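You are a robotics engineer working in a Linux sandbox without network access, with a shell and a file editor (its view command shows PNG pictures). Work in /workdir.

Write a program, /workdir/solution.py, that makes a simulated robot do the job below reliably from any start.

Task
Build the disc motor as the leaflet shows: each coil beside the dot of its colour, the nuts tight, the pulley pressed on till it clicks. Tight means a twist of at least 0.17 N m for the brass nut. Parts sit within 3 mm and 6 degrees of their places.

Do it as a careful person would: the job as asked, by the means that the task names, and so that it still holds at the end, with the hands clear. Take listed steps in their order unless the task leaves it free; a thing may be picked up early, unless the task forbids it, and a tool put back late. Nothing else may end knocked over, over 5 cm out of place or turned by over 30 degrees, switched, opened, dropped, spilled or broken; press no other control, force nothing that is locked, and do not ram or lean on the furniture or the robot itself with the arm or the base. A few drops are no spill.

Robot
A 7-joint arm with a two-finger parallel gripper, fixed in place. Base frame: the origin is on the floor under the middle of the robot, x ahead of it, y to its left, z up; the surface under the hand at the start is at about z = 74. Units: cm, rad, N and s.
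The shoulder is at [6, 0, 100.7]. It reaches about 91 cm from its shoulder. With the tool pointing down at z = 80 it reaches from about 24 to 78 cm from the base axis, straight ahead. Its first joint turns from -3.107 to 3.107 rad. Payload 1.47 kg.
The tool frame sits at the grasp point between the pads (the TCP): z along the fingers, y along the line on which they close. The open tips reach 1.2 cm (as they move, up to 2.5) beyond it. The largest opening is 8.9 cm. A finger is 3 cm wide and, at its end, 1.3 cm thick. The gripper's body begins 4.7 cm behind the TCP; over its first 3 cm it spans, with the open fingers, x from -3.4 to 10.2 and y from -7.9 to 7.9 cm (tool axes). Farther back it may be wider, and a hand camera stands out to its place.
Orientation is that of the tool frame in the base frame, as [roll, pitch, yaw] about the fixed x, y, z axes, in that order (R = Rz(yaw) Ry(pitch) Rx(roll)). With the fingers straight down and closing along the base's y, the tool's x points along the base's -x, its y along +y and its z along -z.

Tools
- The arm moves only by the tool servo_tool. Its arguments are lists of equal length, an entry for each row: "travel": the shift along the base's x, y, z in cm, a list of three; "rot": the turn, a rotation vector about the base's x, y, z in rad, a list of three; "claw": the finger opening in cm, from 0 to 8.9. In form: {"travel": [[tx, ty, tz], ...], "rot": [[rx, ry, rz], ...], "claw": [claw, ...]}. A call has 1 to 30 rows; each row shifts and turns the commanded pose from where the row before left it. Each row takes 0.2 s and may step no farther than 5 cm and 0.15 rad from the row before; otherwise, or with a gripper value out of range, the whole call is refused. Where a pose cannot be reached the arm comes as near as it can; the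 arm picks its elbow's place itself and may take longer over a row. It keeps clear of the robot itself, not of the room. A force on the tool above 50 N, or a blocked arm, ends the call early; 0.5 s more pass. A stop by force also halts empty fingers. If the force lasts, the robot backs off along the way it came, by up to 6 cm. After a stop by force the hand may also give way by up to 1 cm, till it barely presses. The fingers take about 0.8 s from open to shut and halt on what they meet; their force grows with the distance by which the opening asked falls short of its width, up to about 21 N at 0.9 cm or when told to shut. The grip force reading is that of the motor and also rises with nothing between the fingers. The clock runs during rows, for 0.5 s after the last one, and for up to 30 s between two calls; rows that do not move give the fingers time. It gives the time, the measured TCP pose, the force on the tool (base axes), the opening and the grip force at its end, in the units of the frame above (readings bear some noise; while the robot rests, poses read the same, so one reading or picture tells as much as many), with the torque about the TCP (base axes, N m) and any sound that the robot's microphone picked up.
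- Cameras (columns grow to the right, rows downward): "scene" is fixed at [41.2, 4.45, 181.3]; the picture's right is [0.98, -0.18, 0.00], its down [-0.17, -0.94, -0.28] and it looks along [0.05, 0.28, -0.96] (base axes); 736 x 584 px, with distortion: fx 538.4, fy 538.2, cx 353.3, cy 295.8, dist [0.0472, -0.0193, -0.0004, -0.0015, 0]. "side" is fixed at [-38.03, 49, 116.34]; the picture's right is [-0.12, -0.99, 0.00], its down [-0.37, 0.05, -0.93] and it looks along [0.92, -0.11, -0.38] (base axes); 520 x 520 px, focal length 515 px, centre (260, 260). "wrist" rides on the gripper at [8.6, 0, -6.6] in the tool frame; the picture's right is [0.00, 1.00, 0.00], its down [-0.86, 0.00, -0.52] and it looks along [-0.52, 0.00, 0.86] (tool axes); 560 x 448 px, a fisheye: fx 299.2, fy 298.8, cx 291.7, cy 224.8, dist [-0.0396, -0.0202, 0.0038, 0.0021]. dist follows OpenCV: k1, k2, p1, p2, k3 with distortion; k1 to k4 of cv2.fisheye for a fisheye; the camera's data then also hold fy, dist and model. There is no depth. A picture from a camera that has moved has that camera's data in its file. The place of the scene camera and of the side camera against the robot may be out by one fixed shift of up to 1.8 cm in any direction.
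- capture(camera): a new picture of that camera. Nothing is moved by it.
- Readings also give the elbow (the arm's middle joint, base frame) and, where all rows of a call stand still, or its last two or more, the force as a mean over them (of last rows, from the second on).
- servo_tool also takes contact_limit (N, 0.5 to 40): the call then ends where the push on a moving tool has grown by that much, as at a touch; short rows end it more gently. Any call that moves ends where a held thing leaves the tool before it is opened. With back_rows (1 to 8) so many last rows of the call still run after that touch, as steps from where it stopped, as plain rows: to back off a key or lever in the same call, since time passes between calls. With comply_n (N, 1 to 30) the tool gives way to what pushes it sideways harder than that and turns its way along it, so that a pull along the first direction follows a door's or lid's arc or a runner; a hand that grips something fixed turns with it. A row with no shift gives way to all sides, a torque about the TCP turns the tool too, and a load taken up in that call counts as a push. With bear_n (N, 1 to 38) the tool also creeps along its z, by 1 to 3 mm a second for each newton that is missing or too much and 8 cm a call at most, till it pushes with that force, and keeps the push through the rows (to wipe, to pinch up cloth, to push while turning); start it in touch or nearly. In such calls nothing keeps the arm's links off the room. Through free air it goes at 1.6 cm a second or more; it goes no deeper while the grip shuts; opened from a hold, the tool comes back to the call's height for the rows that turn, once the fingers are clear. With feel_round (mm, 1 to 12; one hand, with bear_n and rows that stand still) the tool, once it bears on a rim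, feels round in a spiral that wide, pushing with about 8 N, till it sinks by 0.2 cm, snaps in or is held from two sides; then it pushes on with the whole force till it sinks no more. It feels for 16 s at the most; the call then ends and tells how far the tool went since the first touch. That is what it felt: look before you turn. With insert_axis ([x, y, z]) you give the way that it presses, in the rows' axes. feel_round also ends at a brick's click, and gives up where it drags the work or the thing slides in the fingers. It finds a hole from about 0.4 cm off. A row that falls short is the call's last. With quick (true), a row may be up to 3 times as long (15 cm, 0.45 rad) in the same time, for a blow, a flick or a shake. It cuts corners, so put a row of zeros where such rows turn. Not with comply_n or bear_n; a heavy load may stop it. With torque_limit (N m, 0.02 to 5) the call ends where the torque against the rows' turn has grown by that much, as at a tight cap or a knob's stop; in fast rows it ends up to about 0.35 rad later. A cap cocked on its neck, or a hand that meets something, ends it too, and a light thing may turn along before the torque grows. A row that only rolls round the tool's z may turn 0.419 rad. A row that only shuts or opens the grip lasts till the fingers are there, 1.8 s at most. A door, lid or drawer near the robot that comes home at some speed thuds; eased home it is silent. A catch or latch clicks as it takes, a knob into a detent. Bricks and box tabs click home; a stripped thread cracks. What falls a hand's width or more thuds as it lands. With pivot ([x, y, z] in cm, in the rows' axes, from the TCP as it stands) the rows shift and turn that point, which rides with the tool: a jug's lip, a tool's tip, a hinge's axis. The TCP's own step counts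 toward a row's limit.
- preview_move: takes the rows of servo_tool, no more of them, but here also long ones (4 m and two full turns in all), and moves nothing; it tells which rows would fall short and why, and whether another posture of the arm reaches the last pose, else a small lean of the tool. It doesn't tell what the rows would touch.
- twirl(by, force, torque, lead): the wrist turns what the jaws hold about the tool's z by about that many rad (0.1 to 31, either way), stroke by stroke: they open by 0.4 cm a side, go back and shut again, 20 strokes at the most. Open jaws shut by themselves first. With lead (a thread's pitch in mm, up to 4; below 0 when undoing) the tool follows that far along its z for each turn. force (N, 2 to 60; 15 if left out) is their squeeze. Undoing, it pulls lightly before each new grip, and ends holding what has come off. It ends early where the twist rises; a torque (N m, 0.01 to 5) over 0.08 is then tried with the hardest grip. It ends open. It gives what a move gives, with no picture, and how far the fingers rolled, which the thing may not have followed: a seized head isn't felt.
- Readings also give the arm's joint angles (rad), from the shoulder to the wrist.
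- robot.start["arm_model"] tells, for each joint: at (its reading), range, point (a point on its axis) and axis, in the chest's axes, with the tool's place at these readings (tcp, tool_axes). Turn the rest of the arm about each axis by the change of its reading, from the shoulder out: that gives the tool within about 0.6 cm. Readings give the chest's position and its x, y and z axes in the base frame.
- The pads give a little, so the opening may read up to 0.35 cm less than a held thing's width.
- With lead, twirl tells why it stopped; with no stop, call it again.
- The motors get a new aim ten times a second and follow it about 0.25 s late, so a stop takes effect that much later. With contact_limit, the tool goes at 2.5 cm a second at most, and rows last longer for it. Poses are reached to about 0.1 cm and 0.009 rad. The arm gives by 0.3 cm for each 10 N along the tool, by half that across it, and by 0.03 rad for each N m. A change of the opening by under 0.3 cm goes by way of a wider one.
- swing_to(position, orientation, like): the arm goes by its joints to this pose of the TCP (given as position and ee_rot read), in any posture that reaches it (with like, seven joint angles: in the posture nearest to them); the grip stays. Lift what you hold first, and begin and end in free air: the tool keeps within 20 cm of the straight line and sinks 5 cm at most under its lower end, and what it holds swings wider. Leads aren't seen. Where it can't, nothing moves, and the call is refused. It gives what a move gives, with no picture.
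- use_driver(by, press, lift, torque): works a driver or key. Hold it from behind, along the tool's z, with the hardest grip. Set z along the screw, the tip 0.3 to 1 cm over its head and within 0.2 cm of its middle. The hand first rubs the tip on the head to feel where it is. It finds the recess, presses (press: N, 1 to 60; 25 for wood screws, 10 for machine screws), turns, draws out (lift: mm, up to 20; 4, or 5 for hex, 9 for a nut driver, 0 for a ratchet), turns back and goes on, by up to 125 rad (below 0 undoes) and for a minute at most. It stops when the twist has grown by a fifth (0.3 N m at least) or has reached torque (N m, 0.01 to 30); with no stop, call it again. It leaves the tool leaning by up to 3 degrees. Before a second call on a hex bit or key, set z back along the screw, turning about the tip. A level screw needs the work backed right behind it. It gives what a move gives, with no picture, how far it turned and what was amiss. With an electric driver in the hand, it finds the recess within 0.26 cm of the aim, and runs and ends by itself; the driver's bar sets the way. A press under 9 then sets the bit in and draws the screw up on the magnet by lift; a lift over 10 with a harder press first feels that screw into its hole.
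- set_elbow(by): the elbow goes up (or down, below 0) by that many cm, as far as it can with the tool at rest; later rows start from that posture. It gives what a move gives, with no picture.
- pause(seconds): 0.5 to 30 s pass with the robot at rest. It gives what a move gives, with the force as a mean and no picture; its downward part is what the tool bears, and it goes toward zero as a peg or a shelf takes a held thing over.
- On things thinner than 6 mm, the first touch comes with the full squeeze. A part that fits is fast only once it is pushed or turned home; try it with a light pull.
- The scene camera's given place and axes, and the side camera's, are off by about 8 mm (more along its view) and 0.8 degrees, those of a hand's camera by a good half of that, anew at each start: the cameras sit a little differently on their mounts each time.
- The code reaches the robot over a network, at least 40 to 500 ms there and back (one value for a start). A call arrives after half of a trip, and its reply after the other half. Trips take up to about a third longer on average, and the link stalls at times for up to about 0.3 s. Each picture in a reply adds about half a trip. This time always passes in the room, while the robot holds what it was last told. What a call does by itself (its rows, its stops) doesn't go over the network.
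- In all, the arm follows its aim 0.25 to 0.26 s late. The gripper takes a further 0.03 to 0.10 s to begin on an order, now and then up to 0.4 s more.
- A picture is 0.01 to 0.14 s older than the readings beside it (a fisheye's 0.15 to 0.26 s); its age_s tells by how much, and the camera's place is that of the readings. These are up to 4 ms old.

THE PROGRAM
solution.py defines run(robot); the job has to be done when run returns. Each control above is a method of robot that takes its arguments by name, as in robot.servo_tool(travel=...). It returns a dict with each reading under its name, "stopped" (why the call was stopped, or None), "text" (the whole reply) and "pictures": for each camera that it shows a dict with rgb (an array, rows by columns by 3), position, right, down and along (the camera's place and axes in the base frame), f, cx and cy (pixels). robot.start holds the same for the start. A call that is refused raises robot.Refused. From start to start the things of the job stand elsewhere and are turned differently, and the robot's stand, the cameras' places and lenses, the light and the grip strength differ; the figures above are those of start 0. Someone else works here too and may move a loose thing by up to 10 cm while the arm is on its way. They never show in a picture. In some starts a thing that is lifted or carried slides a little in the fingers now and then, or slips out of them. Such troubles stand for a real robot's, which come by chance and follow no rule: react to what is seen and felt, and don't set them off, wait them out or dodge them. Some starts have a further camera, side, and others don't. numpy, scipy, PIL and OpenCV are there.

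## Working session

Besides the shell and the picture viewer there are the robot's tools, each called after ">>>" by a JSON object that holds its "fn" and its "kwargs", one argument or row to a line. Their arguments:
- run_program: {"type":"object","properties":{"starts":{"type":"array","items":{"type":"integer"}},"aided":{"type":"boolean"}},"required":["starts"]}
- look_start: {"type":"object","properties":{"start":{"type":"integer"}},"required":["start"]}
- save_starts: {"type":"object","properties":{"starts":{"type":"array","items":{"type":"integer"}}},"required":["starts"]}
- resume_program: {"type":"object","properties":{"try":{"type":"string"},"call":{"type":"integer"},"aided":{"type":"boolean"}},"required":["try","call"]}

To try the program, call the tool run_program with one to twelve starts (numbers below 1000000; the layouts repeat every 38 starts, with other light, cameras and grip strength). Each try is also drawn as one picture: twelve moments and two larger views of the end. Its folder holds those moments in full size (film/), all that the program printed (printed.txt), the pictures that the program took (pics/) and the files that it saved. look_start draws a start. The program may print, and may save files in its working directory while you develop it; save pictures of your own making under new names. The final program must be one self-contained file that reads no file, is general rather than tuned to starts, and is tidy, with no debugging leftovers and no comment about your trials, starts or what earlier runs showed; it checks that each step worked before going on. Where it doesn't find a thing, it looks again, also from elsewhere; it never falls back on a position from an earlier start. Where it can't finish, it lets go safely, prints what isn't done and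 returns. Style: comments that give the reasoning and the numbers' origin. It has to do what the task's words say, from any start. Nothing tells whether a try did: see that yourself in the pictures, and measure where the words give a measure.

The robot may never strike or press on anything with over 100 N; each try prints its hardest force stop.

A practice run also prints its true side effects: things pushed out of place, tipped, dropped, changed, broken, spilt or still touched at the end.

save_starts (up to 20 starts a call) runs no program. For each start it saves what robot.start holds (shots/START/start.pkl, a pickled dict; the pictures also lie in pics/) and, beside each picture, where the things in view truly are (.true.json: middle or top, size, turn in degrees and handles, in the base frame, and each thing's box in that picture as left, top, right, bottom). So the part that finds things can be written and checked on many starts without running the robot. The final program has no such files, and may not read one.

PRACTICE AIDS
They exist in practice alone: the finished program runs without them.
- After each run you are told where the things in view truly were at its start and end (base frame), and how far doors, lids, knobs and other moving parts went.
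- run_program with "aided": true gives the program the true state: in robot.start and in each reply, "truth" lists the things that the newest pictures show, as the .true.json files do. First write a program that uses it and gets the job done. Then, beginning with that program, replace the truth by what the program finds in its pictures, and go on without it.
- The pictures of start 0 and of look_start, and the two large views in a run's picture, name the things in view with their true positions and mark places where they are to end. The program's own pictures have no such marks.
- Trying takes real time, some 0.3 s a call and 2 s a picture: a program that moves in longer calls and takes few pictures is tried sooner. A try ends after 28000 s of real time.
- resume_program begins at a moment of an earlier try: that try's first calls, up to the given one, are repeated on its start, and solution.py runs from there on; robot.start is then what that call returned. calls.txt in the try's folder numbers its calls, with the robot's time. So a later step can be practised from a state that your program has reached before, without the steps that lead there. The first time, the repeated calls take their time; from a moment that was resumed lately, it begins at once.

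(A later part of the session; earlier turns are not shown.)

```bash
cd /workdir && cat src/c_vision.py
```

```text
# ---------------------------------------------------------------- seeing

# The wrist camera's nominal place on the tool: right, down, along and position as columns.
MOUNT = np.array([[0, -0.8559, -0.517, 8.63],
                  [1, 0, 0, 0],
                  [0, -0.517, 0.8559, -6.58],
                  [0, 0, 0, 1]])


def finger_tip(gap):
    """How far the tips reach beyond the TCP: they swing on 5.5 cm links, 1.2 open, 2.5 shut."""
    return np.sqrt(5.5 ** 2 - (gap / 2 - 0.9) ** 2) - 3.0


def finger_boxes(gap):
    """Tip, back and knuckle of both fingers as x, y and z spans in the tool frame."""
    tip = finger_tip(gap)
    steps = ((0.9, 1.6, 0), (1.4, 4.2, 1.4), (3.5, 9.0, 4.2))  # thickness; from, to behind the tip
    return [((-1.55, 1.55), sorted((s * gap / 2, s * (gap / 2 + thick))), (tip - back, tip - front))
            for s in (-1, 1) for thick, back, front in steps]


def sample(image, pixels):
    pixels = np.asarray(pixels, np.float32)
    flat = pixels.reshape(-1, pixels.shape[-2], 2)
    values = cv2.remap(image, flat, None, cv2.INTER_LINEAR, borderMode=cv2.BORDER_CONSTANT)
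    return values.reshape(pixels.shape[:-1] + image.shape[2:])


def tints(rgb):
    """Redness, blueness and brightness: the logarithms of red / green, blue / green and green."""
    red, green, blue = np.moveaxis(np.log(rgb + 5), -1, 0)
    return np.stack([red - green, blue - green, green], -1)


class View:
    """One picture of the wrist camera, with the hand's pose at that moment."""

    def __init__(self, picture, position, gap, mount):
        self.lens = np.array([picture['f'], picture['fy'], picture['cx'], picture['cy']])
        self.bend = picture['dist']
        # The picture's axes carry more digits than the tool's reading.
        axes = np.transpose([picture['right'], picture['down'], picture['along']])
        self.hand = make_pose(position)
        self.hand[:3, :3] = Rotation.from_matrix(axes @ MOUNT[:3, :3].T).as_matrix()
        self.gap = gap
        self.rgb = cv2.GaussianBlur(picture['rgb'].astype(np.float32), (0, 0), 0.6)
        self.ridges = self._ridges()
        self.haze = cv2.GaussianBlur(self.ridges, (0, 0), 1.6)  # for searching on a coarse grid
        self.news = np.ones(self.rgb.shape[:2], np.float32)
        self.set_mount(mount)

    def set_mount(self, mount):
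        self.camera = self.hand @ mount
        self.eye = self.camera[:3, 3]
        self.free = self._free()

    def project(self, points, camera=None):
        camera = self.camera if camera is None else camera
        q = (points - camera[:3, 3]) @ camera[:3, :3]
        r = np.hypot(q[..., 0], q[..., 1]) + 1e-9
        angle = np.minimum(np.arctan2(r, q[..., 2]), 1.4)
        a, k = angle * angle, self.bend
        scale = angle * (1 + a * (k[0] + a * (k[1] + a * (k[2] + a * k[3])))) / r
        return q[..., :2] * scale[..., None] * self.lens[:2] + self.lens[2:]

    def set_mat(self, mat):
        """Express the colours against the bench mat, which cancels colour cast and exposure."""
        self.tints = tints(self.rgb)
        plain = (np.abs(self.tints[..., :2] - mat).max(2) < 0.04) & (self.free > 0)
        self.tints -= np.float32([*mat, np.median(self.tints[plain if plain.any() else self.free > 0, 2])])

    def set_news(self, earlier):
        """Mark what has changed since a picture from the same place, to within 2 pixels."""
        near = np.ones((5, 5), np.uint8)
        excess = np.maximum(self.tints - cv2.dilate(earlier.tints, near), cv2.erode(earlier.tints, near) - self.tints)
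        self.news = (excess > [0.05, 0.05, 0.15]).any(2).astype(np.float32)

    def has_tone(self, tones):
        return np.max([cv2.inRange(self.tints, *np.transpose(TONES[tone])) for tone in tones], 0) / np.float32(255)

    def silhouette(self, thing):
        mask = np.zeros(self.free.shape, np.uint8)
        for hull in thing.shape.hulls:
            outline = np.rint(8 * self.project(apply(thing.pose, hull))).astype(np.int32)
            cv2.fillConvexPoly(mask, cv2.convexHull(outline), 1, shift=3)
        return mask

    def _free(self):
        """1 where the picture shows the room: not the lens's black rim, the fingers or the palm."""
        free = np.zeros(self.rgb.shape[:2], np.uint8)
        cv2.circle(free, tuple(self.lens[2:].astype(int)), 275, 1, -1)
        free[:3], free[385:], free[:, :3], free[:, -3:] = 0, 0, 0, 0
        for box in finger_boxes(self.gap):
            points = lattice(*np.linspace(*np.transpose(box), 5).T)
            outline = self.project(apply(self.hand, points))
            cv2.fillConvexPoly(free, cv2.convexHull(np.rint(outline).astype(np.int32)), 0)
        return cv2.erode(free, np.ones((5, 5), np.uint8)).astype(np.float32)

    def _ridges(self):
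        """Edge direction at twice its angle, of length near 1 on the crest of a clear edge."""
        light = cv2.GaussianBlur(np.log(self.rgb + 30), (0, 0), 0.6)
        gx, gy = (cv2.Scharr(light, -1, *d) / 32 for d in ((1, 0), (0, 1)))
        xx, yy, xy = (gx * gx).mean(2), (gy * gy).mean(2), (gx * gy).mean(2)
        crest = cv2.dilate(xx + yy, np.ones((3, 3), np.uint8))
        return np.dstack([xx - yy, 2 * xy]) / (crest + 0.015 ** 2)[..., None]

    def edges(self, thing, others=()):
        """The thing's edge points that nothing known hides (own frame), and their normals here."""
        eye = thing.local(self.eye)
        points, tangents = thing.shape.edges(eye)
        shown = ~thing.shape.hides(points, eye)
        world = apply(thing.pose, points)
        for other in others:
            if other is not thing and other.kind != 'leaflet' and apart(other, thing) < 10:
                shown &= ~other.shape.hides(other.local(world), other.local(self.eye))
        points, tangents = points[shown], tangents[shown]
        along = (self.project(apply(thing.pose, points + 0.01 * tangents))
                 - self.project(apply(thing.pose, points)))
        along /= np.linalg.norm(along, axis=1, keepdims=True) + 1e-12
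        return points, along[:, ::-1] * [1, -1]

    def agreement(self, pixels, normals, coarse=False):
        """How well the picture's edges at these pixels run as expected, from -1 to 1."""
        ridges = sample(self.haze if coarse else self.ridges, pixels)
        nx, ny = normals.T
        return ridges[..., 0] * (nx * nx - ny * ny) + ridges[..., 1] * 2 * nx * ny

    def snap_to_edges(self, pixels, normals, reach):
        """The nearest good edge along each normal, to a fraction of a pixel, and its weight."""
        steps = np.arange(-reach - 1, reach + 1.01, 0.25)
        line = pixels[:, None] + steps[:, None] * normals[:, None]
        profile = sample(self.rgb, line)
        slope = np.linalg.norm(profile[:, 6:] - profile[:, :-6], axis=2)
        steps, left, middle, right = steps[4:-4], slope[:, :-2], slope[:, 1:-1], slope[:, 2:]
        merit = np.sqrt(middle) * np.exp(-(steps / reach) ** 2) * (middle >= np.maximum(left, right))
        best = np.arange(len(pixels)), merit.argmax(1)
        shift = 0.125 * (left - right)[best] / np.minimum((left - 2 * middle + right)[best], -1e-6)
        found = pixels + normals * (steps[best[1]] + np.clip(shift, -0.25, 0.25))[:, None]
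        weight = np.clip(2 * self.agreement(found, normals) - 0.4, 0, 1)
        return found, weight * (sample(self.free, found) > 0.99) * (merit[best] > 0)


def tally(thing, views, others, shifts, coarse):
    """Summed edge agreement and number of edge points in view, for each shift of the thing."""
    shifts = np.asarray(shifts, float)
    total, count = np.zeros((2, len(shifts)))
    for view in views:
        points, normals = view.edges(thing, others)
        if len(points):
            pixels = view.project(apply(thing.pose, points) + shifts[:, None])
            free = sample(view.free, pixels)
            total += (view.agreement(pixels, normals, coarse) * free).sum(1)
            count += free.sum(1)
    return total, count


def scores(thing, views, others=(), shifts=((0, 0, 0),), coarse=False):
    """Mean edge agreement, 0 to 1. Ten blank points are added so that a few lucky ones don't count."""
    total, count = tally(thing, views, others, shifts, coarse)
    return total / (count + 10)


def evidence(thing, views, others, shifts=((0, 0, 0),), coarse=False):
    """Agreement beyond chance. Unlike the mean it grows with each further edge that is explained."""
    total, count = tally(thing, views, others, shifts, coarse)
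    return total - (0.08 if coarse else 0.2) * count


def lattice(*axes):
    return np.stack(np.meshgrid(*axes), -1).reshape(-1, len(axes))


def slide(thing, views, others, span, step):
    """Move the thing to its best place on a level grid."""
    axis = np.arange(-span, span + step / 2, step)
    shifts = lattice(axis, axis, [0])
    result = scores(thing, views, others, shifts, coarse=True)
    thing.pose = make_pose(shifts[result.argmax()]) @ thing.pose
    return result.max()


def spin(thing, views, others, turns):
    """Turn the thing about the vertical by the best of these angles."""
    poses = [nudged(thing.pose, [0, 0, 0, 0, 0, turn]) for turn in turns]
    result = [scores(Thing(thing.kind, pose), views, others, coarse=True)[0] for pose in poses]
    thing.pose = poses[int(np.argmax(result))]
    return max(result)


def match_edges(thing, view, others, reach):
    points, normals = view.edges(thing, others)
    if not len(points):
        return points, normals, normals, np.zeros(0)
    return (points, normals,
            *view.snap_to_edges(view.project(apply(thing.pose, points)), normals, reach))


def fit(thing, views, others, freedoms, reaches=(3, 2, 1.5)):
    """Refine the pose on the edges. Each row of freedoms is a step (see nudged) of likely size."""
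    freedoms, start = np.asarray(freedoms, float), thing.pose
    amounts = np.zeros(len(freedoms))
    for reach in reaches:
        matches = [(view, *match_edges(thing, view, others, reach)) for view in views]

        def misfit(amounts):
            pose = nudged(start, amounts @ freedoms)
            return np.concatenate([0.4 * amounts] + [
                weight * ((view.project(apply(pose, points)) - found) * normals).sum(1)
                for view, points, normals, found, weight in matches])

        amounts = least_squares(misfit, amounts, loss='cauchy', f_scale=0.3 * reach, max_nfev=12).x
        thing.pose = nudged(start, amounts @ freedoms)
    return scores(thing, views, others)[0]


LEVEL = np.diag([0.5, 0.5, 0, 0, 0, 0])[:2]
LEVEL_AND_YAW = np.diag([0.5, 0.5, 0, 0, 0, 0.1])[[0, 1, 5]]
ANY_WAY = np.diag([0.5, 0.5, 0.5, 0.2, 0.2, 0.2])


def calibrate(stator, views):
    """The camera's true mount, fitted together with the stator's pose on views from all round."""
    copies = [Thing('stator', stator.pose) for _ in views]
    for copy, view in zip(copies, views):
        slide(copy, [view], (), 2.0, 0.2)
        fit(copy, [view], (), np.diag([0.5, 0.5, 0.5, 0.02, 0.02, 0.05]), (6, 4, 3, 2))
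    start, x = stator.pose, np.zeros(10)
    likely = np.array([0.5, 0.5, 0.5, 0.012, 0.012, 0.012, 2, 2, 1, 0.1])

    def unpack(x):
        x = x * likely
        return MOUNT @ make_pose(x[:3], x[3:6]), nudged(start, [*x[6:9], 0, 0, x[9]])

    for reach in (1.5, 2, 1.5, 1.5):
        matches = [(view, *match_edges(copy, view, (), reach)) for copy, view in zip(copies, views)]

        def misfit(x):
            mount, pose = unpack(x)
            return np.concatenate([0.4 * x] + [
                weight * ((view.project(apply(pose, points), view.hand @ mount) - found) * normals).sum(1)
                for view, points, normals, found, weight in matches])

        x = least_squares(misfit, least_squares(misfit, x).x, loss='cauchy', f_scale=0.4).x
        mount, stator.pose = unpack(x)
        for copy, view in zip(copies, views):
            copy.pose = stator.pose
            view.set_mount(mount)
    return mount
```

```bash
cd /workdir && cat src/c_vision2.py
```

```text
# Spans of redness, blueness and brightness against the mat. Neutral grey has a redness near 0.11.
TONES = {
    'red': ((0.45, 9), (-0.4, 0.15), (-9, 9)),
    'yellow': ((-0.05, 0.5), (-9, -0.25), (-9, 9)),
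    'blue': ((-9, 0.2), (0.17, 9), (-9, 9)),
    'copper': ((0.35, 9), (-9, -0.2), (-9, 9)),
    'green': ((-9, -0.05), (-9, -0.15), (-9, 9)),
    'brass': ((0.08, 0.5), (-9, -0.25), (-9, 9)),
    'bright brass': ((0.07, 0.45), (-0.8, 0), (-0.5, 9)),  # its top can glare almost white
    'grey': ((0.045, 0.25), (-0.13, 0.08), (-9, 9)),
    'black': ((-0.15, 0.3), (-0.2, 0.2), (-9, -0.4)),
    'teal': ((-0.6, -0.07), (-0.12, 0.12), (-9, 9)),
    'cream': ((0.08, 0.35), (-0.4, -0.06), (-0.2, 9)),
    'paper': ((0.07, 0.3), (-0.25, 0.02), (-0.1, 9)),
    'mat': ((-0.05, 0.05), (-0.05, 0.05), (-0.7, 9)),
}
COLOURS = ('red', 'yellow', 'blue')

# kind: tone and height of its broadest face, grid for the search, turn after which it looks alike
FACES = {
    'stator': ('grey', DECK, 0.6, 0), 'rack': ('cream', 1.15, 0.5, TAU / 2),
    'leaflet': ('paper', 2.5, 1.0, TAU), 'plate': ('teal', 0.4, 0.6, TAU / 3),
    'rotor': ('grey', 0.7, 0.5, 0), 'coil': (None, 2.4, 0.25, 0), 'pulley': ('red', 1.6, 0.25, 0),
    'nut': ('bright brass', 1.95, 0.25, 0), 'bearing': ('grey', 1.2, 0.25, 0),
    'sleeve': ('black', 5.2, 0.2, 0), 'shaft': ('grey', 8.2, 0.2, 0),
}
# Edge scores that count as the real thing: about two thirds of what each gives in a clear view.
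CONVINCING = {'stator': 0.3, 'rack': 0.4, 'leaflet': 0.3, 'plate': 0.22, 'rotor': 0.35, 'coil': 0.45,
              'pulley': 0.35, 'nut': 0.36, 'bearing': 0.27, 'sleeve': 0.33, 'shaft': 0.18}


def mat_tint(views):
    """The mat fills much of the views and is less red than floor, paper and metal."""
    values = np.vstack([tints(view.rgb[::4, ::4])[view.free[::4, ::4] > 0] for view in views])
    values = values[values[:, 2] > np.median(values[:, 2]) - 0.3, :2]
    mat = np.median(values[values[:, 0] < np.percentile(values[:, 0], 35)], 0)
    for _ in range(3):
        mat = np.median(values[np.abs(values - mat).max(1) < 0.04], 0)
    return mat


def share_of(images, views, points, doubt=0.02):
    """For each point, the mean of the views' images where they show it. Steep views count most;
    doubt is the weight of one more view that shows nothing."""
    total, weights = 0.0, doubt
    for image, view in zip(images, views):
        pixels = view.project(points)
        steepness = (view.eye - points)[..., 2] / np.linalg.norm(view.eye - points, axis=-1)
        weight = sample(view.free, pixels) * steepness ** 3
        total, weights = total + weight * sample(image, pixels), weights + weight
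    return (total / weights).astype(np.float32)


def tone_share(tone, views, points):
    return share_of([view.has_tone([tone]) for view in views], views, points)


def patch(thing, centre, radius, z):
    """Points on a small level circle of the thing."""
    return apply(thing.pose, np.array([[centre[0] + x, centre[1] + y, z]
                                       for x, y in around(radius, range(0, 360, 30))]))


def best_views(thing, views, count=4):
    middle = apply(thing.pose, [[0, 0, min(thing.shape.height, 5) / 2]])
    showing = [view for view in views if sample(view.free, view.project(middle))[0] > 0.5]
    return sorted(showing, key=lambda view: np.linalg.norm(view.eye - middle))[:count]


def blobs(kind, tone, views, centre, span, count):
    """Likely poses near centre: where the kind's outline is filled by its tone, and the rim isn't."""
    _, height, step, period = FACES[kind]
    shape = SHAPES[kind]

    def grid(half):
        axis = np.arange(-int(half / step), int(half / step) + 1) * step
        return np.stack(np.meshgrid(axis, axis, [0]), -1)[:, :, 0]

    places, near = grid(span) + centre, grid(shape.radius + 2)
    heights = (0.4, height / 2, height) if kind == 'sleeve' else (height,)
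    share = np.prod([tone_share(tone, views, places + z * UP) for z in heights], 0)
    turns = np.arange(0, period, 1.5 / shape.radius) if period else [0]
    x, y, r = shape.solids[np.abs(shape.solids[:, 4] - height) < 0.3, :3].T[:, :, None, None]
    responses = []
    for turn in turns:
        own = apply(make_pose(turn=-turn * UP), near)
        out = (np.hypot(own[..., 0] - x, own[..., 1] - y) - r).min(0)
        inside, rim = out < 0, (out > 0.3) & (out < 0.3 + 3 * step)
        responses.append(cv2.filter2D(share, -1, inside / inside.sum() - 0.8 * rim / rim.sum()))
        if kind == 'leaflet':  # it is set up to be read from the robot's side
            responses[-1] *= places @ heading(turn + TAU / 4) > 0.6 * np.hypot(places[..., 0], places[..., 1])
    best = np.max(responses, 0)
    poses = []
    while len(poses) < count and best.max() > 0.15:
        at = np.unravel_index(best.argmax(), best.shape)
        poses.append(make_pose(places[at], turns[np.argmax([r[at] for r in responses])] * UP))
        best[np.linalg.norm(places - places[at], axis=2) < np.clip(shape.radius, 1.5, 8)] = 0
    return poses


def settle(thing, views, others, span):
    """Search within span of the thing's supposed place, fit it there and return its edge score."""
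    turned = thing.shape.radius > 8
    slide(thing, views, others, span, max(0.1, span / 8))
    if turned:
        spin(thing, views, others, np.linspace(-1.2, 1.2, 13) / thing.shape.radius)
    return fit(thing, views, others, LEVEL_AND_YAW if turned else LEVEL)


def find_stator(views, table):
    """The stator, roughly: a grey disc, turned so that its green terminal block is in place."""
    found = []
    for pose in blobs('stator', 'grey', views, table * UP, 100, 4):
        stator = Thing('stator', pose)
        turns = np.arange(0, TAU, 0.05)
        block = np.array([[x, y, 2.8] for x in np.linspace(-2, 2, 9) for y in (-7.4, -8.0, -8.6)])
        points = np.array([apply(nudged(pose, [0, 0, 0, 0, 0, turn]), block) for turn in turns])
        green = tone_share('green', views, points).mean(1)
        stator.pose = nudged(pose, [0, 0, 0, 0, 0, np.angle((green ** 3 * np.exp(1j * turns)).sum())])
        showing = best_views(stator, views, 1)
        if showing:
            slide(stator, showing, (), 2.5, 0.25)
            spin(stator, showing, (), np.linspace(-0.3, 0.3, 21))
            score = settle(stator, showing, (), 1.0)
            found.append((score + green.max(), stator))
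    return max(found, key=lambda f: f[0])[1] if found else None


def find(kind, colour, views, centre, span, count, others):
    """Up to count things of this kind that stand near centre, apart from the others; best first."""
    poses = blobs(kind, colour or FACES[kind][0], views, centre, span, count + 10)
    if kind == 'shaft':  # its sides mirror the mat, so its holes in the rack are tried as well
        poses += [make_pose(apply(rack.pose, [x, 0, 0.1])) for rack in others if rack.kind == 'rack'
                  for x in RACK_HOLES]
    candidates = []
    for pose in poses:
        thing = Thing(kind, pose, colour)
        showing = best_views(thing, views)
        on_mat = showing and tone_share('mat', showing, patch(thing, (0, 0), thing.shape.radius + 3, 0)).mean() > 0.15
        if on_mat and np.hypot(*thing.position[:2]) < 105 and not overlaps(thing, others):
            thing.score = settle(thing, showing, others, 3 * FACES[kind][2])
            candidates.append(thing)
    found = []
    for thing in sorted(candidates, key=lambda thing: -thing.score):
        if thing.score > CONVINCING[kind] and not overlaps(thing, [*others, *found]):
            found.append(thing)
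    log('find', kind, colour, [round(t.score, 2) for t in found], [round(t.score, 2) for t in candidates if t not in found and t.score > 0.15])  #DBG
    return found[:count]


def still_there(thing, views, others):
    seen = Thing(thing.kind, thing.pose)
    score = settle(seen, best_views(seen, views), others, 0.4)
    return score > CONVINCING[thing.kind] and np.linalg.norm(seen.position - thing.position) < 0.35


def overlaps(thing, others):
    """Whether the thing's middle lies within something else; only the shaft belongs in the rack."""
    for other in others:
        if other is not thing and (thing.kind, other.kind) != ('shaft', 'rack'):
            x, y, r = other.shape.solids[:, :3].T
            middle = other.local(thing.position)
            if (np.hypot(middle[0] - x, middle[1] - y) < r + 0.5).any():
                return True
    return False



# ---------------------------------------------------------------- finding what has fallen

def tones_of(kind, colour):
    return {'coil': (colour, 'copper'), 'nut': ('brass',), 'bearing': ('grey', 'black'),
            'rotor': ('grey', 'black')}.get(kind, FACES[kind][:1])


def traces(kind, colour, view, others):
    """1 where the picture newly has the part's tone; 0.5 if a known thing there has it too."""
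    tones = tones_of(kind, colour)
    known = np.zeros(view.free.shape, np.uint8)
    for other in others:
        if other.kind != 'stator' and set(tones) & set(tones_of(other.kind, other.colour)):
            known |= view.silhouette(other)
    return view.has_tone(tones) * view.news * (1 - np.float32(0.5) * cv2.dilate(known, np.ones((5, 5), np.uint8)))


def peaks(places, strength, spacing, count):
    found, strength = [], strength.copy()
    while len(found) < count and strength.max() > 0.01:
        found.append((strength.max(), places.reshape(-1, 3)[strength.argmax()]))
        strength[np.linalg.norm(places - found[-1][1], axis=-1) < spacing] = 0
    return found


def unclaimed(places, things, margin):
    """1 for the places that lie outside all of the things."""
    result = np.ones(places.shape[:-1], np.float32)
    for thing in things:
        near = np.hypot(*np.moveaxis(places - thing.position, -1, 0)[:2]) < thing.shape.radius + margin
        local = thing.local(places[near])
        x, y, r, bottom, top = thing.shape.solids.T[:, :, None]
        inside = ((np.hypot(local[:, 0] - x, local[:, 1] - y) < r + margin)
                  & (local[:, 2] > bottom - margin) & (local[:, 2] < top + margin))
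        result[near] *= ~inside.any(0)
    return result


def spots_on_bench(kind, colour, views, centre, others, count):
    """Where something of this part's size covers the mat that none of the others accounts for."""
    shape, step = SHAPES[kind], 0.4
    axis = np.arange(-70, 70, step)
    places = (lattice(axis, axis, [min(shape.radius, shape.height / 2)]) + centre).reshape(len(axis), -1, 3)
    free = unclaimed(places, others, 0.6)
    covered = share_of([(1 - view.has_tone(['mat'])) * view.news for view in views], views, places) ** 2 * free
    toned = share_of([traces(kind, colour, view, others) for view in views], views, places)
    strength = cv2.GaussianBlur(covered * (1 + toned) / 2, (0, 0), 0.4 * shape.extent / step)
    reach = int((shape.extent + 3) / step)
    rim = np.hypot(*np.mgrid[-reach:reach + 1, -reach:reach + 1]) * step - shape.extent - 2
    rim = np.abs(rim) < 1
    return peaks(places, strength - cv2.filter2D(covered, -1, rim / rim.sum()), 2 * shape.extent, count)


def tone_in_space(kind, colour, views, foot, span, others):
    """Places in the free space over a point of the bench, and how much of a lump of this part's
    size and tone the views show there."""
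    shape, step = SHAPES[kind], 0.4
    axis = np.arange(-span, span, step)
    places = (lattice(axis, axis, np.arange(0.4, 12, step)) + foot).reshape(len(axis), len(axis), -1, 3)
    share = share_of([traces(kind, colour, view, others) for view in views], views, places, doubt=0.2)
    return places, gaussian_filter(share ** 3 * unclaimed(places, others, 0.2), 0.4 * shape.extent / step)


def attitudes(kind, resting):
    """The ways a part may be tipped, 15 degrees apart; on the open bench it stands or lies flat."""
    widest = 3 if SHAPES[kind].radius > 5 else 6 if kind in TWO_ENDED else 12
    for steps in range(0, widest + 1, 6 if resting else 1):
        lean = steps * TAU / 24
        for way in np.linspace(0, TAU, int(23.9 * np.sin(lean)) + 1, endpoint=False):
            for turn in np.arange(0, TAU / 3, 0.15) if kind == 'plate' else [0]:
                yield make_pose(turn=lean * heading(way)) @ make_pose(turn=turn * UP)


def contrast(thing, views):
    """By how much the part's tone fills its outline more than a band round it, from -1 to 1."""
    result = []
    for view in views:
        inside = view.silhouette(thing)
        band = cv2.dilate(inside, np.ones((15, 15), np.uint8)) - inside
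        tone = view.has_tone(tones_of(thing.kind, thing.colour))
        result.append(np.subtract(*[(tone * view.free * mask).sum() / ((view.free * mask).sum() + 20)
                                    for mask in (inside, band)]))
    return np.mean(result)


def locate(kind, colour, centre, views, others, table):
    """The part near centre, in the attitude that best explains the edges and the colours."""
    shape = SHAPES[kind]
    room = cKDTree(np.vstack([other.skin for other in others])).query(centre)[0]
    resting = room > shape.extent and centre[2] < table + 3
    others = [other for other in others if np.linalg.norm(other.middle - centre) < other.shape.extent + 10]
    # A pixel speaks for the part if it has its tone, unless all round it has that tone too.
    tones = [view.has_tone(tones_of(kind, colour)) for view in views]
    votes = [cv2.GaussianBlur(view.free * (tone - np.maximum(cv2.blur(tone, (99, 99)), 0.5)), (0, 0), 1.5)
             for tone, view in zip(tones, views)]
    trust = 100 if 'grey' in tones_of(kind, colour) else 400  # bare steel mirrors the mat in places
    # A body's mean silhouette is a quarter of its surface.
    area = sum(TAU * r * (r + top - bottom) for _, _, r, bottom, top in shape.solids) / 4

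    def best_shift(pose, span, step):
        thing = Thing(kind, pose, colour)
        gap = thing.skin[:, 2].min() - table
        if resting or gap < 0:
            thing.pose, gap = nudged(pose, [0, 0, -gap, 0, 0, 0]), 0
        axis = np.arange(-span, span + step / 2, step)
        shifts = lattice(axis, axis, [0] if resting else axis[(axis > -gap - 0.2) & (np.abs(axis) < 1)])
        merit = evidence(thing, views, others, shifts, coarse=True)
        for vote, view in zip(votes, views):
            inside = cv2.findNonZero(view.silhouette(thing))
            if inside is not None:
                moved = view.project(thing.middle + shifts) - view.project(thing.middle)
                size = len(inside) / area * (np.linalg.norm(view.eye - centre) / view.lens[0]) ** 2
                merit += trust * size * sample(vote, inside[::len(inside) // 150 + 1, 0] + moved[:, None]).mean(1)
        return merit.max(), make_pose(shifts[merit.argmax()]) @ thing.pose

    def turned(pose, turn):
        middle = apply(pose, shape.middle)
        return make_pose(middle, turn) @ make_pose(-middle) @ pose

    tries = [best_shift(make_pose(centre) @ attitude @ make_pose(-shape.middle), *((2, 0.2) if resting else (1.2, 0.3)))
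             for attitude in attitudes(kind, resting)]
    found = []
    for _, pose in sorted(tries, key=lambda pair: -pair[0])[:5]:
        for angle in (0.1, 0.05, 0.04):
            turns = angle * np.vstack([np.eye(3), -np.eye(3), 0 * UP])
            pose = max((best_shift(turned(pose, turn), 0.3, 0.1) for turn in turns), key=lambda pair: pair[0])[1]
        found.append(Thing(kind, pose, colour))

    def merit(thing):
        thing.score = fit(thing, views, others, ANY_WAY)
        return evidence(thing, views, others)[0] + 0.3 * trust * len(views) * contrast(thing, views)

    thing = max(found, key=merit)
    if kind in ('nut', 'pulley', 'shaft'):
        thing = max((thing, thing.flipped()), key=merit)
    log('locate', kind, centre, 'rest' * int(resting), [(round(t.score, 2), int(evidence(t, views, others)[0]), round(contrast(t, views), 2), int(np.degrees(lean_of(t.pose)))) for t in [thing] + found[:3]], thing.middle, thing.pose[:3, 2])  #DBG
    if kind in TWO_ENDED and thing.pose[2, 2] < 0:
        thing = thing.flipped()
    if lean_of(thing.pose) < 0.15 and abs(thing.position[2] - table) < 0.3:
        thing.pose = make_pose([*thing.position[:2], table], yaw_of(thing.pose) * UP)
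    thing.score = fit(thing, views, others, LEVEL_AND_YAW, (1.5,))
    return thing
```

```bash
cd /workdir && cat src/d_arm.py
```

```text
# ---------------------------------------------------------------- the arm

# An aim is the array [x, y, z, yaw, tilt]. yaw is the side of the hand on which the camera
# stands; a tilt above 0 swings the fingers up toward that side. The fingers always close level.

# Link lengths, from the robot's arm_model.
SHOULDER = np.array([6.0, 0.0, 100.7])
UPPER_ARM, FOREARM, WRIST_OFFSET, HAND_LENGTH = 29.77, 35.12, 7.6, 24.68
STRETCH = UPPER_ARM + FOREARM - 0.9  # kept in hand, as a straight elbow steers badly
ROLL_LIMIT = 2.85                    # the last joint ends at 3.1 rad
OPEN = 8.9
BENCH_HEIGHT = 74.0                  # as given; the calibration measures it

# Palm, camera, flange and wrist (offset to any side) as x, y and z spans in the tool frame.
BODY = [((-3.8, 3.8), (-6.6, 6.6), (-16, -5.2)), ((3, 10.3), (-2.6, 2.6), (-13, -4.7)),
        ((-7, 7), (-6, 6), (-30, -12)), ((-12, 12), (-12, 12), (-30, -20.5))]
# The tilts at which camera and wrist just clear the bench. They are a right angle apart, so a
# lying part gripped at one of them stands at the other.
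STEEPEST = (-0.55, 1.02)


class Trouble(Exception):
    """A step didn't work out; the bench has to be looked over before the next try."""


def bearing_of(point):
    return np.arctan2(point[1] - SHOULDER[1], point[0] - SHOULDER[0])


def range_of(point):
    return np.hypot(point[0] - SHOULDER[0], point[1] - SHOULDER[1])


def polar_aim(bearing, distance, z, yaw, tilt):
    return np.array([*(SHOULDER + distance * heading(bearing))[:2], z, yaw, tilt])


def hand_pose(aim):
    pose = make_pose(aim[:3])
    pose[:3, :3] = Rotation.from_euler('xyz', [np.pi, -aim[4], aim[3]]).as_matrix()
    return pose


def raised(aim, by):
    return aim + [0, 0, by, 0, 0]


def overhead(aim):
    """Above everything on the bench, the leaflet included, and not too close to the shoulder."""
    distance = max(range_of(aim), 30 + 22 * np.sin(aim[4]))
    return within_reach(polar_aim(bearing_of(aim), distance, max(aim[2], 103), *aim[3:]))


def squared(aim):
    """The aim, turned into the plane of the arm."""
    return np.array([*aim[:3], bearing_of(aim), aim[4]])


def folded(aim):
    """Whether the wrist is bent past straight, as steep tilts need."""
    return aim[4] > 0.55 and upright_posture(aim)[5] < -0.15


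def wrist_distance(aim):
    """From the shoulder to the wrist joint, with the wrist's offset turned toward the shoulder."""
    axis = hand_pose(aim)[:3, 2]
    flange = aim[:3] - HAND_LENGTH * axis - SHOULDER
    along = flange @ axis
    return np.hypot(along, np.linalg.norm(flange - along * axis) - WRIST_OFFSET)


def reachable(aim):
    """Neither too far nor too near; and a steep tilt only roughly in the plane of the arm."""
    sideways = abs(aim[3] - bearing_of(aim)) > (0.6 if aim[4] > 0.55 else 1.3 if aim[4] < -0.3 else np.pi)
    return 17 < wrist_distance(aim) < STRETCH and upright_posture(aim)[5] > -1.5 and not sideways


def within_reach(aim):
    """The aim, drawn in toward the shoulder as far as needed."""
    while wrist_distance(aim) > STRETCH + 0.3 and range_of(aim) > 30:
        aim = polar_aim(bearing_of(aim), range_of(aim) - 0.3, *aim[2:])
    return aim


def upright_posture(aim):
    """Joint angles with the elbow straight above the line to the hand, which leaves the last
    joint its whole range. The two constants are the bends built into upper arm and forearm."""
    bearing, axis = bearing_of(aim), hand_pose(aim)[:3, 2]
    pitch = np.arctan2(axis @ heading(bearing), -axis[2])
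    out = range_of(aim) - HAND_LENGTH * np.sin(pitch) - WRIST_OFFSET * np.cos(pitch)
    up = aim[2] - SHOULDER[2] + HAND_LENGTH * np.cos(pitch) - WRIST_OFFSET * np.sin(pitch)
    span = np.clip(np.hypot(out, up), 10, STRETCH)
    elbow = np.arccos((span ** 2 - UPPER_ARM ** 2 - FOREARM ** 2) / (2 * UPPER_ARM * FOREARM))
    upper = np.arctan2(out, up) - np.arccos((UPPER_ARM ** 2 + span ** 2 - FOREARM ** 2) / (2 * UPPER_ARM * span))
    second, fourth = upper - 0.1773, elbow + 0.1773 + 0.2226
    return [bearing, second, 0.0, fourth, 0.0, np.pi - pitch - second - fourth, bearing - aim[3]]


def path(start, end, step):
    """Aims from start to end, on an arc round the shoulder, no more than step or 0.14 rad apart."""
    a, b = ([bearing_of(aim), range_of(aim), *aim[2:]] for aim in (start, end))
    length = np.linalg.norm([(b[0] - a[0]) * max(a[1], b[1]), b[1] - a[1], b[2] - a[2]])
    count = int(max(length / step, np.hypot(b[3] - a[3], b[4] - a[4]) / 0.14)) + 1
    return [polar_aim(*values) for values in np.linspace(a, b, count + 1)[1:]]


def clearance(aim, boxes, points):
    """The least distance from the points to boxes that ride on the hand; below 0 in overlap."""
    hand = hand_pose(aim)
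    local = ((points - hand[:3, 3]) @ hand[:3, :3]).astype(np.float32)
    local = local[(np.abs(local[:, :2]) < 15).all(1) & (local[:, 2] < 12)]
    boxes = np.array(boxes, np.float32)
    out = np.maximum(boxes[:, None, :, 0] - local, local - boxes[:, None, :, 1])
    return (np.linalg.norm(np.maximum(out, 0), axis=2) + np.minimum(out.max(2), 0)).min(initial=5)


def lowest(aim, boxes):
    """The height of the boxes' lowest corner."""
    return aim[2] + (np.array(boxes) * hand_pose(aim)[2, :3, None]).min(2).sum(1).min()


class Arm:
    """Keeps the commanded aim, as servo_tool takes only steps from the last one."""

    def __init__(self, robot):
        self.robot = robot
        self.claw = OPEN
        self.mount, self.mat = MOUNT, None
        self.aim = None
        self.sounds = ''
        self.note(robot.start)

    def note(self, reply):
        self.reply, self.gap = reply, reply['finger_gap']
        self.sounds += str(reply.get('heard') or '')
        self.hand = make_pose(reply['position'])
        self.hand[:3, :3] = Rotation.from_euler('xyz', reply['ee_rot']).as_matrix()
        if self.aim is not None: log('   ', reply['clock'], self.hand[:3, 3], 'e', self.hand[:3, 3] - self.aim[:3], (Rotation.from_matrix(self.hand[:3, :3] @ hand_pose(self.aim)[:3, :3].T).as_rotvec() * 100).round(1), 'F', np.array(reply['force']), 'g', self.gap, 'q', np.array(reply['joint angles'])[[2, 4, 5, 6]], (reply['stopped'] or '')[:110], reply.get('heard', ''))  #DBG
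        return reply

    def catch_up(self, rough_yaw=None):
        """After a call that ended early or steered itself, the aim is where the hand now is.
        A rough yaw, or else the last joint, tells which whole turn the hand is in."""
        position = self.hand[:3, 3]
        if rough_yaw is None:
            rough_yaw = bearing_of(position) - self.reply['joint angles'][6]
        self.aim = np.array([*position, rough_yaw + wrap(yaw_of(self.hand) - rough_yaw),
                             np.arctan2(self.hand[2, 0], -self.hand[2, 2])])

    @property
    def contorted(self):
        """At steep tilts the servo may turn the wrist over; undoing that takes a wide sweep."""
        return abs(self.reply['joint angles'][4]) > 1.3

    @property
    def stray(self):
        """How far the hand may stray while a swing puts the posture right. The joints' geometry
        gives 1.3 cm for 0.6 rad of the upper arm's twist and 3.2 cm for 0.8 rad."""
        angles = self.reply['joint angles']
        return 5 * max(abs(angles[2]), abs(angles[4]) / 2) ** 2

    def swing(self, aim):
        """Go to the aim by the joints. This also sets the posture and wipes out summed errors."""
        orientation = Rotation.from_matrix(hand_pose(aim)[:3, :3]).as_euler('xyz')
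        reply = self.robot.swing_to(position=aim[:3].tolist(), orientation=orientation.tolist(),
                                    like=[float(angle) for angle in upright_posture(aim)])
        self.aim = aim
        if self.note(reply)['stopped']:
            self.catch_up()
            raise Trouble(reply['stopped'])

    def swing_over(self, goal):
        """Rise, and swing in the arm's plane to high above the goal. A swing that changes the
        tilt by much would sag, and be refused."""
        self.move(overhead(self.aim))
        start, end = ([bearing_of(aim), range_of(aim), aim[4]] for aim in (self.aim, goal))
        for bearing, distance, tilt in np.linspace(start, end, int(abs(end[2] - start[2]) / 0.55) + 2)[1:]:
            self.swing(overhead(polar_aim(bearing, distance, 0, bearing, tilt)))

    def try_swing(self, aim):
        try:
            self.swing(aim)
        except self.robot.Refused:
            log('REFUSED', aim)  #DBG
            return False
        return True

    def rows(self, aims, **options):
        """Run through the aims, one row each; tells why that ended early, if it did."""
        for first in range(0, len(aims), 30):
            part = [self.aim, *aims[first:first + 30]]
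            poses = [hand_pose(aim) for aim in part]
            pairs = list(zip(poses, poses[1:]))
            reply = self.robot.servo_tool(
                travel=[(b[:3, 3] - a[:3, 3]).tolist() for a, b in pairs],
                rot=[Rotation.from_matrix(b[:3, :3] @ a[:3, :3].T).as_rotvec().tolist() for a, b in pairs],
                claw=[self.claw] * len(pairs), **options)
            self.aim = part[-1]
            stopped = self.note(reply)['stopped'] or ('out of reach' in reply['text'] and 'out of reach')
            if stopped:
                if stopped == 'out of reach': log('SHORT', [l for l in reply['text'].split('\n') if 'out of' in l])  #DBG
                self.catch_up(part[np.argmin([np.abs(pose - self.hand).sum() for pose in poses])][3])
                return stopped
        return None

    def move(self, *aims, step=3.0, **options):
        starts = (self.aim, *aims)
        return self.rows([aim for a, b in zip(starts, aims) for aim in path(a, b, step)], **options)

    def grip(self, opening):
        self.claw = opening
        self.rows([self.aim])

    def look(self):
        """A picture lags the readings by up to 0.26 s, so the arm has to come to rest first."""
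        self.note(self.robot.pause(seconds=0.5))
        picture = self.robot.capture(camera='wrist')['pictures']['wrist']
        view = View(picture, self.hand[:3, 3], self.gap, self.mount)
        if self.mat is not None:
            view.set_mat(self.mat)
        self.looks = getattr(self, 'looks', 0) + 1; log('look', self.looks)  #DBG
        job = self.job; pickle.dump(dict(pic={k: v for k, v in picture.items() if k != 'rgb'}, tcp=self.hand[:3, 3], gap=self.gap, mount=self.mount, mat=self.mat, things=[(t.kind, t.pose, t.colour) for t in (job.things() if job.stator else [])], held=job.held and (job.held.kind, job.grasp, job.held.colour)), DUMP); DUMP.flush()  #DBG
        return view

    def look_from(self, aims):
        """A view from each of the aims that the arm can get to."""
        return [self.look() for aim in aims if self.try_swing(aim)]
```

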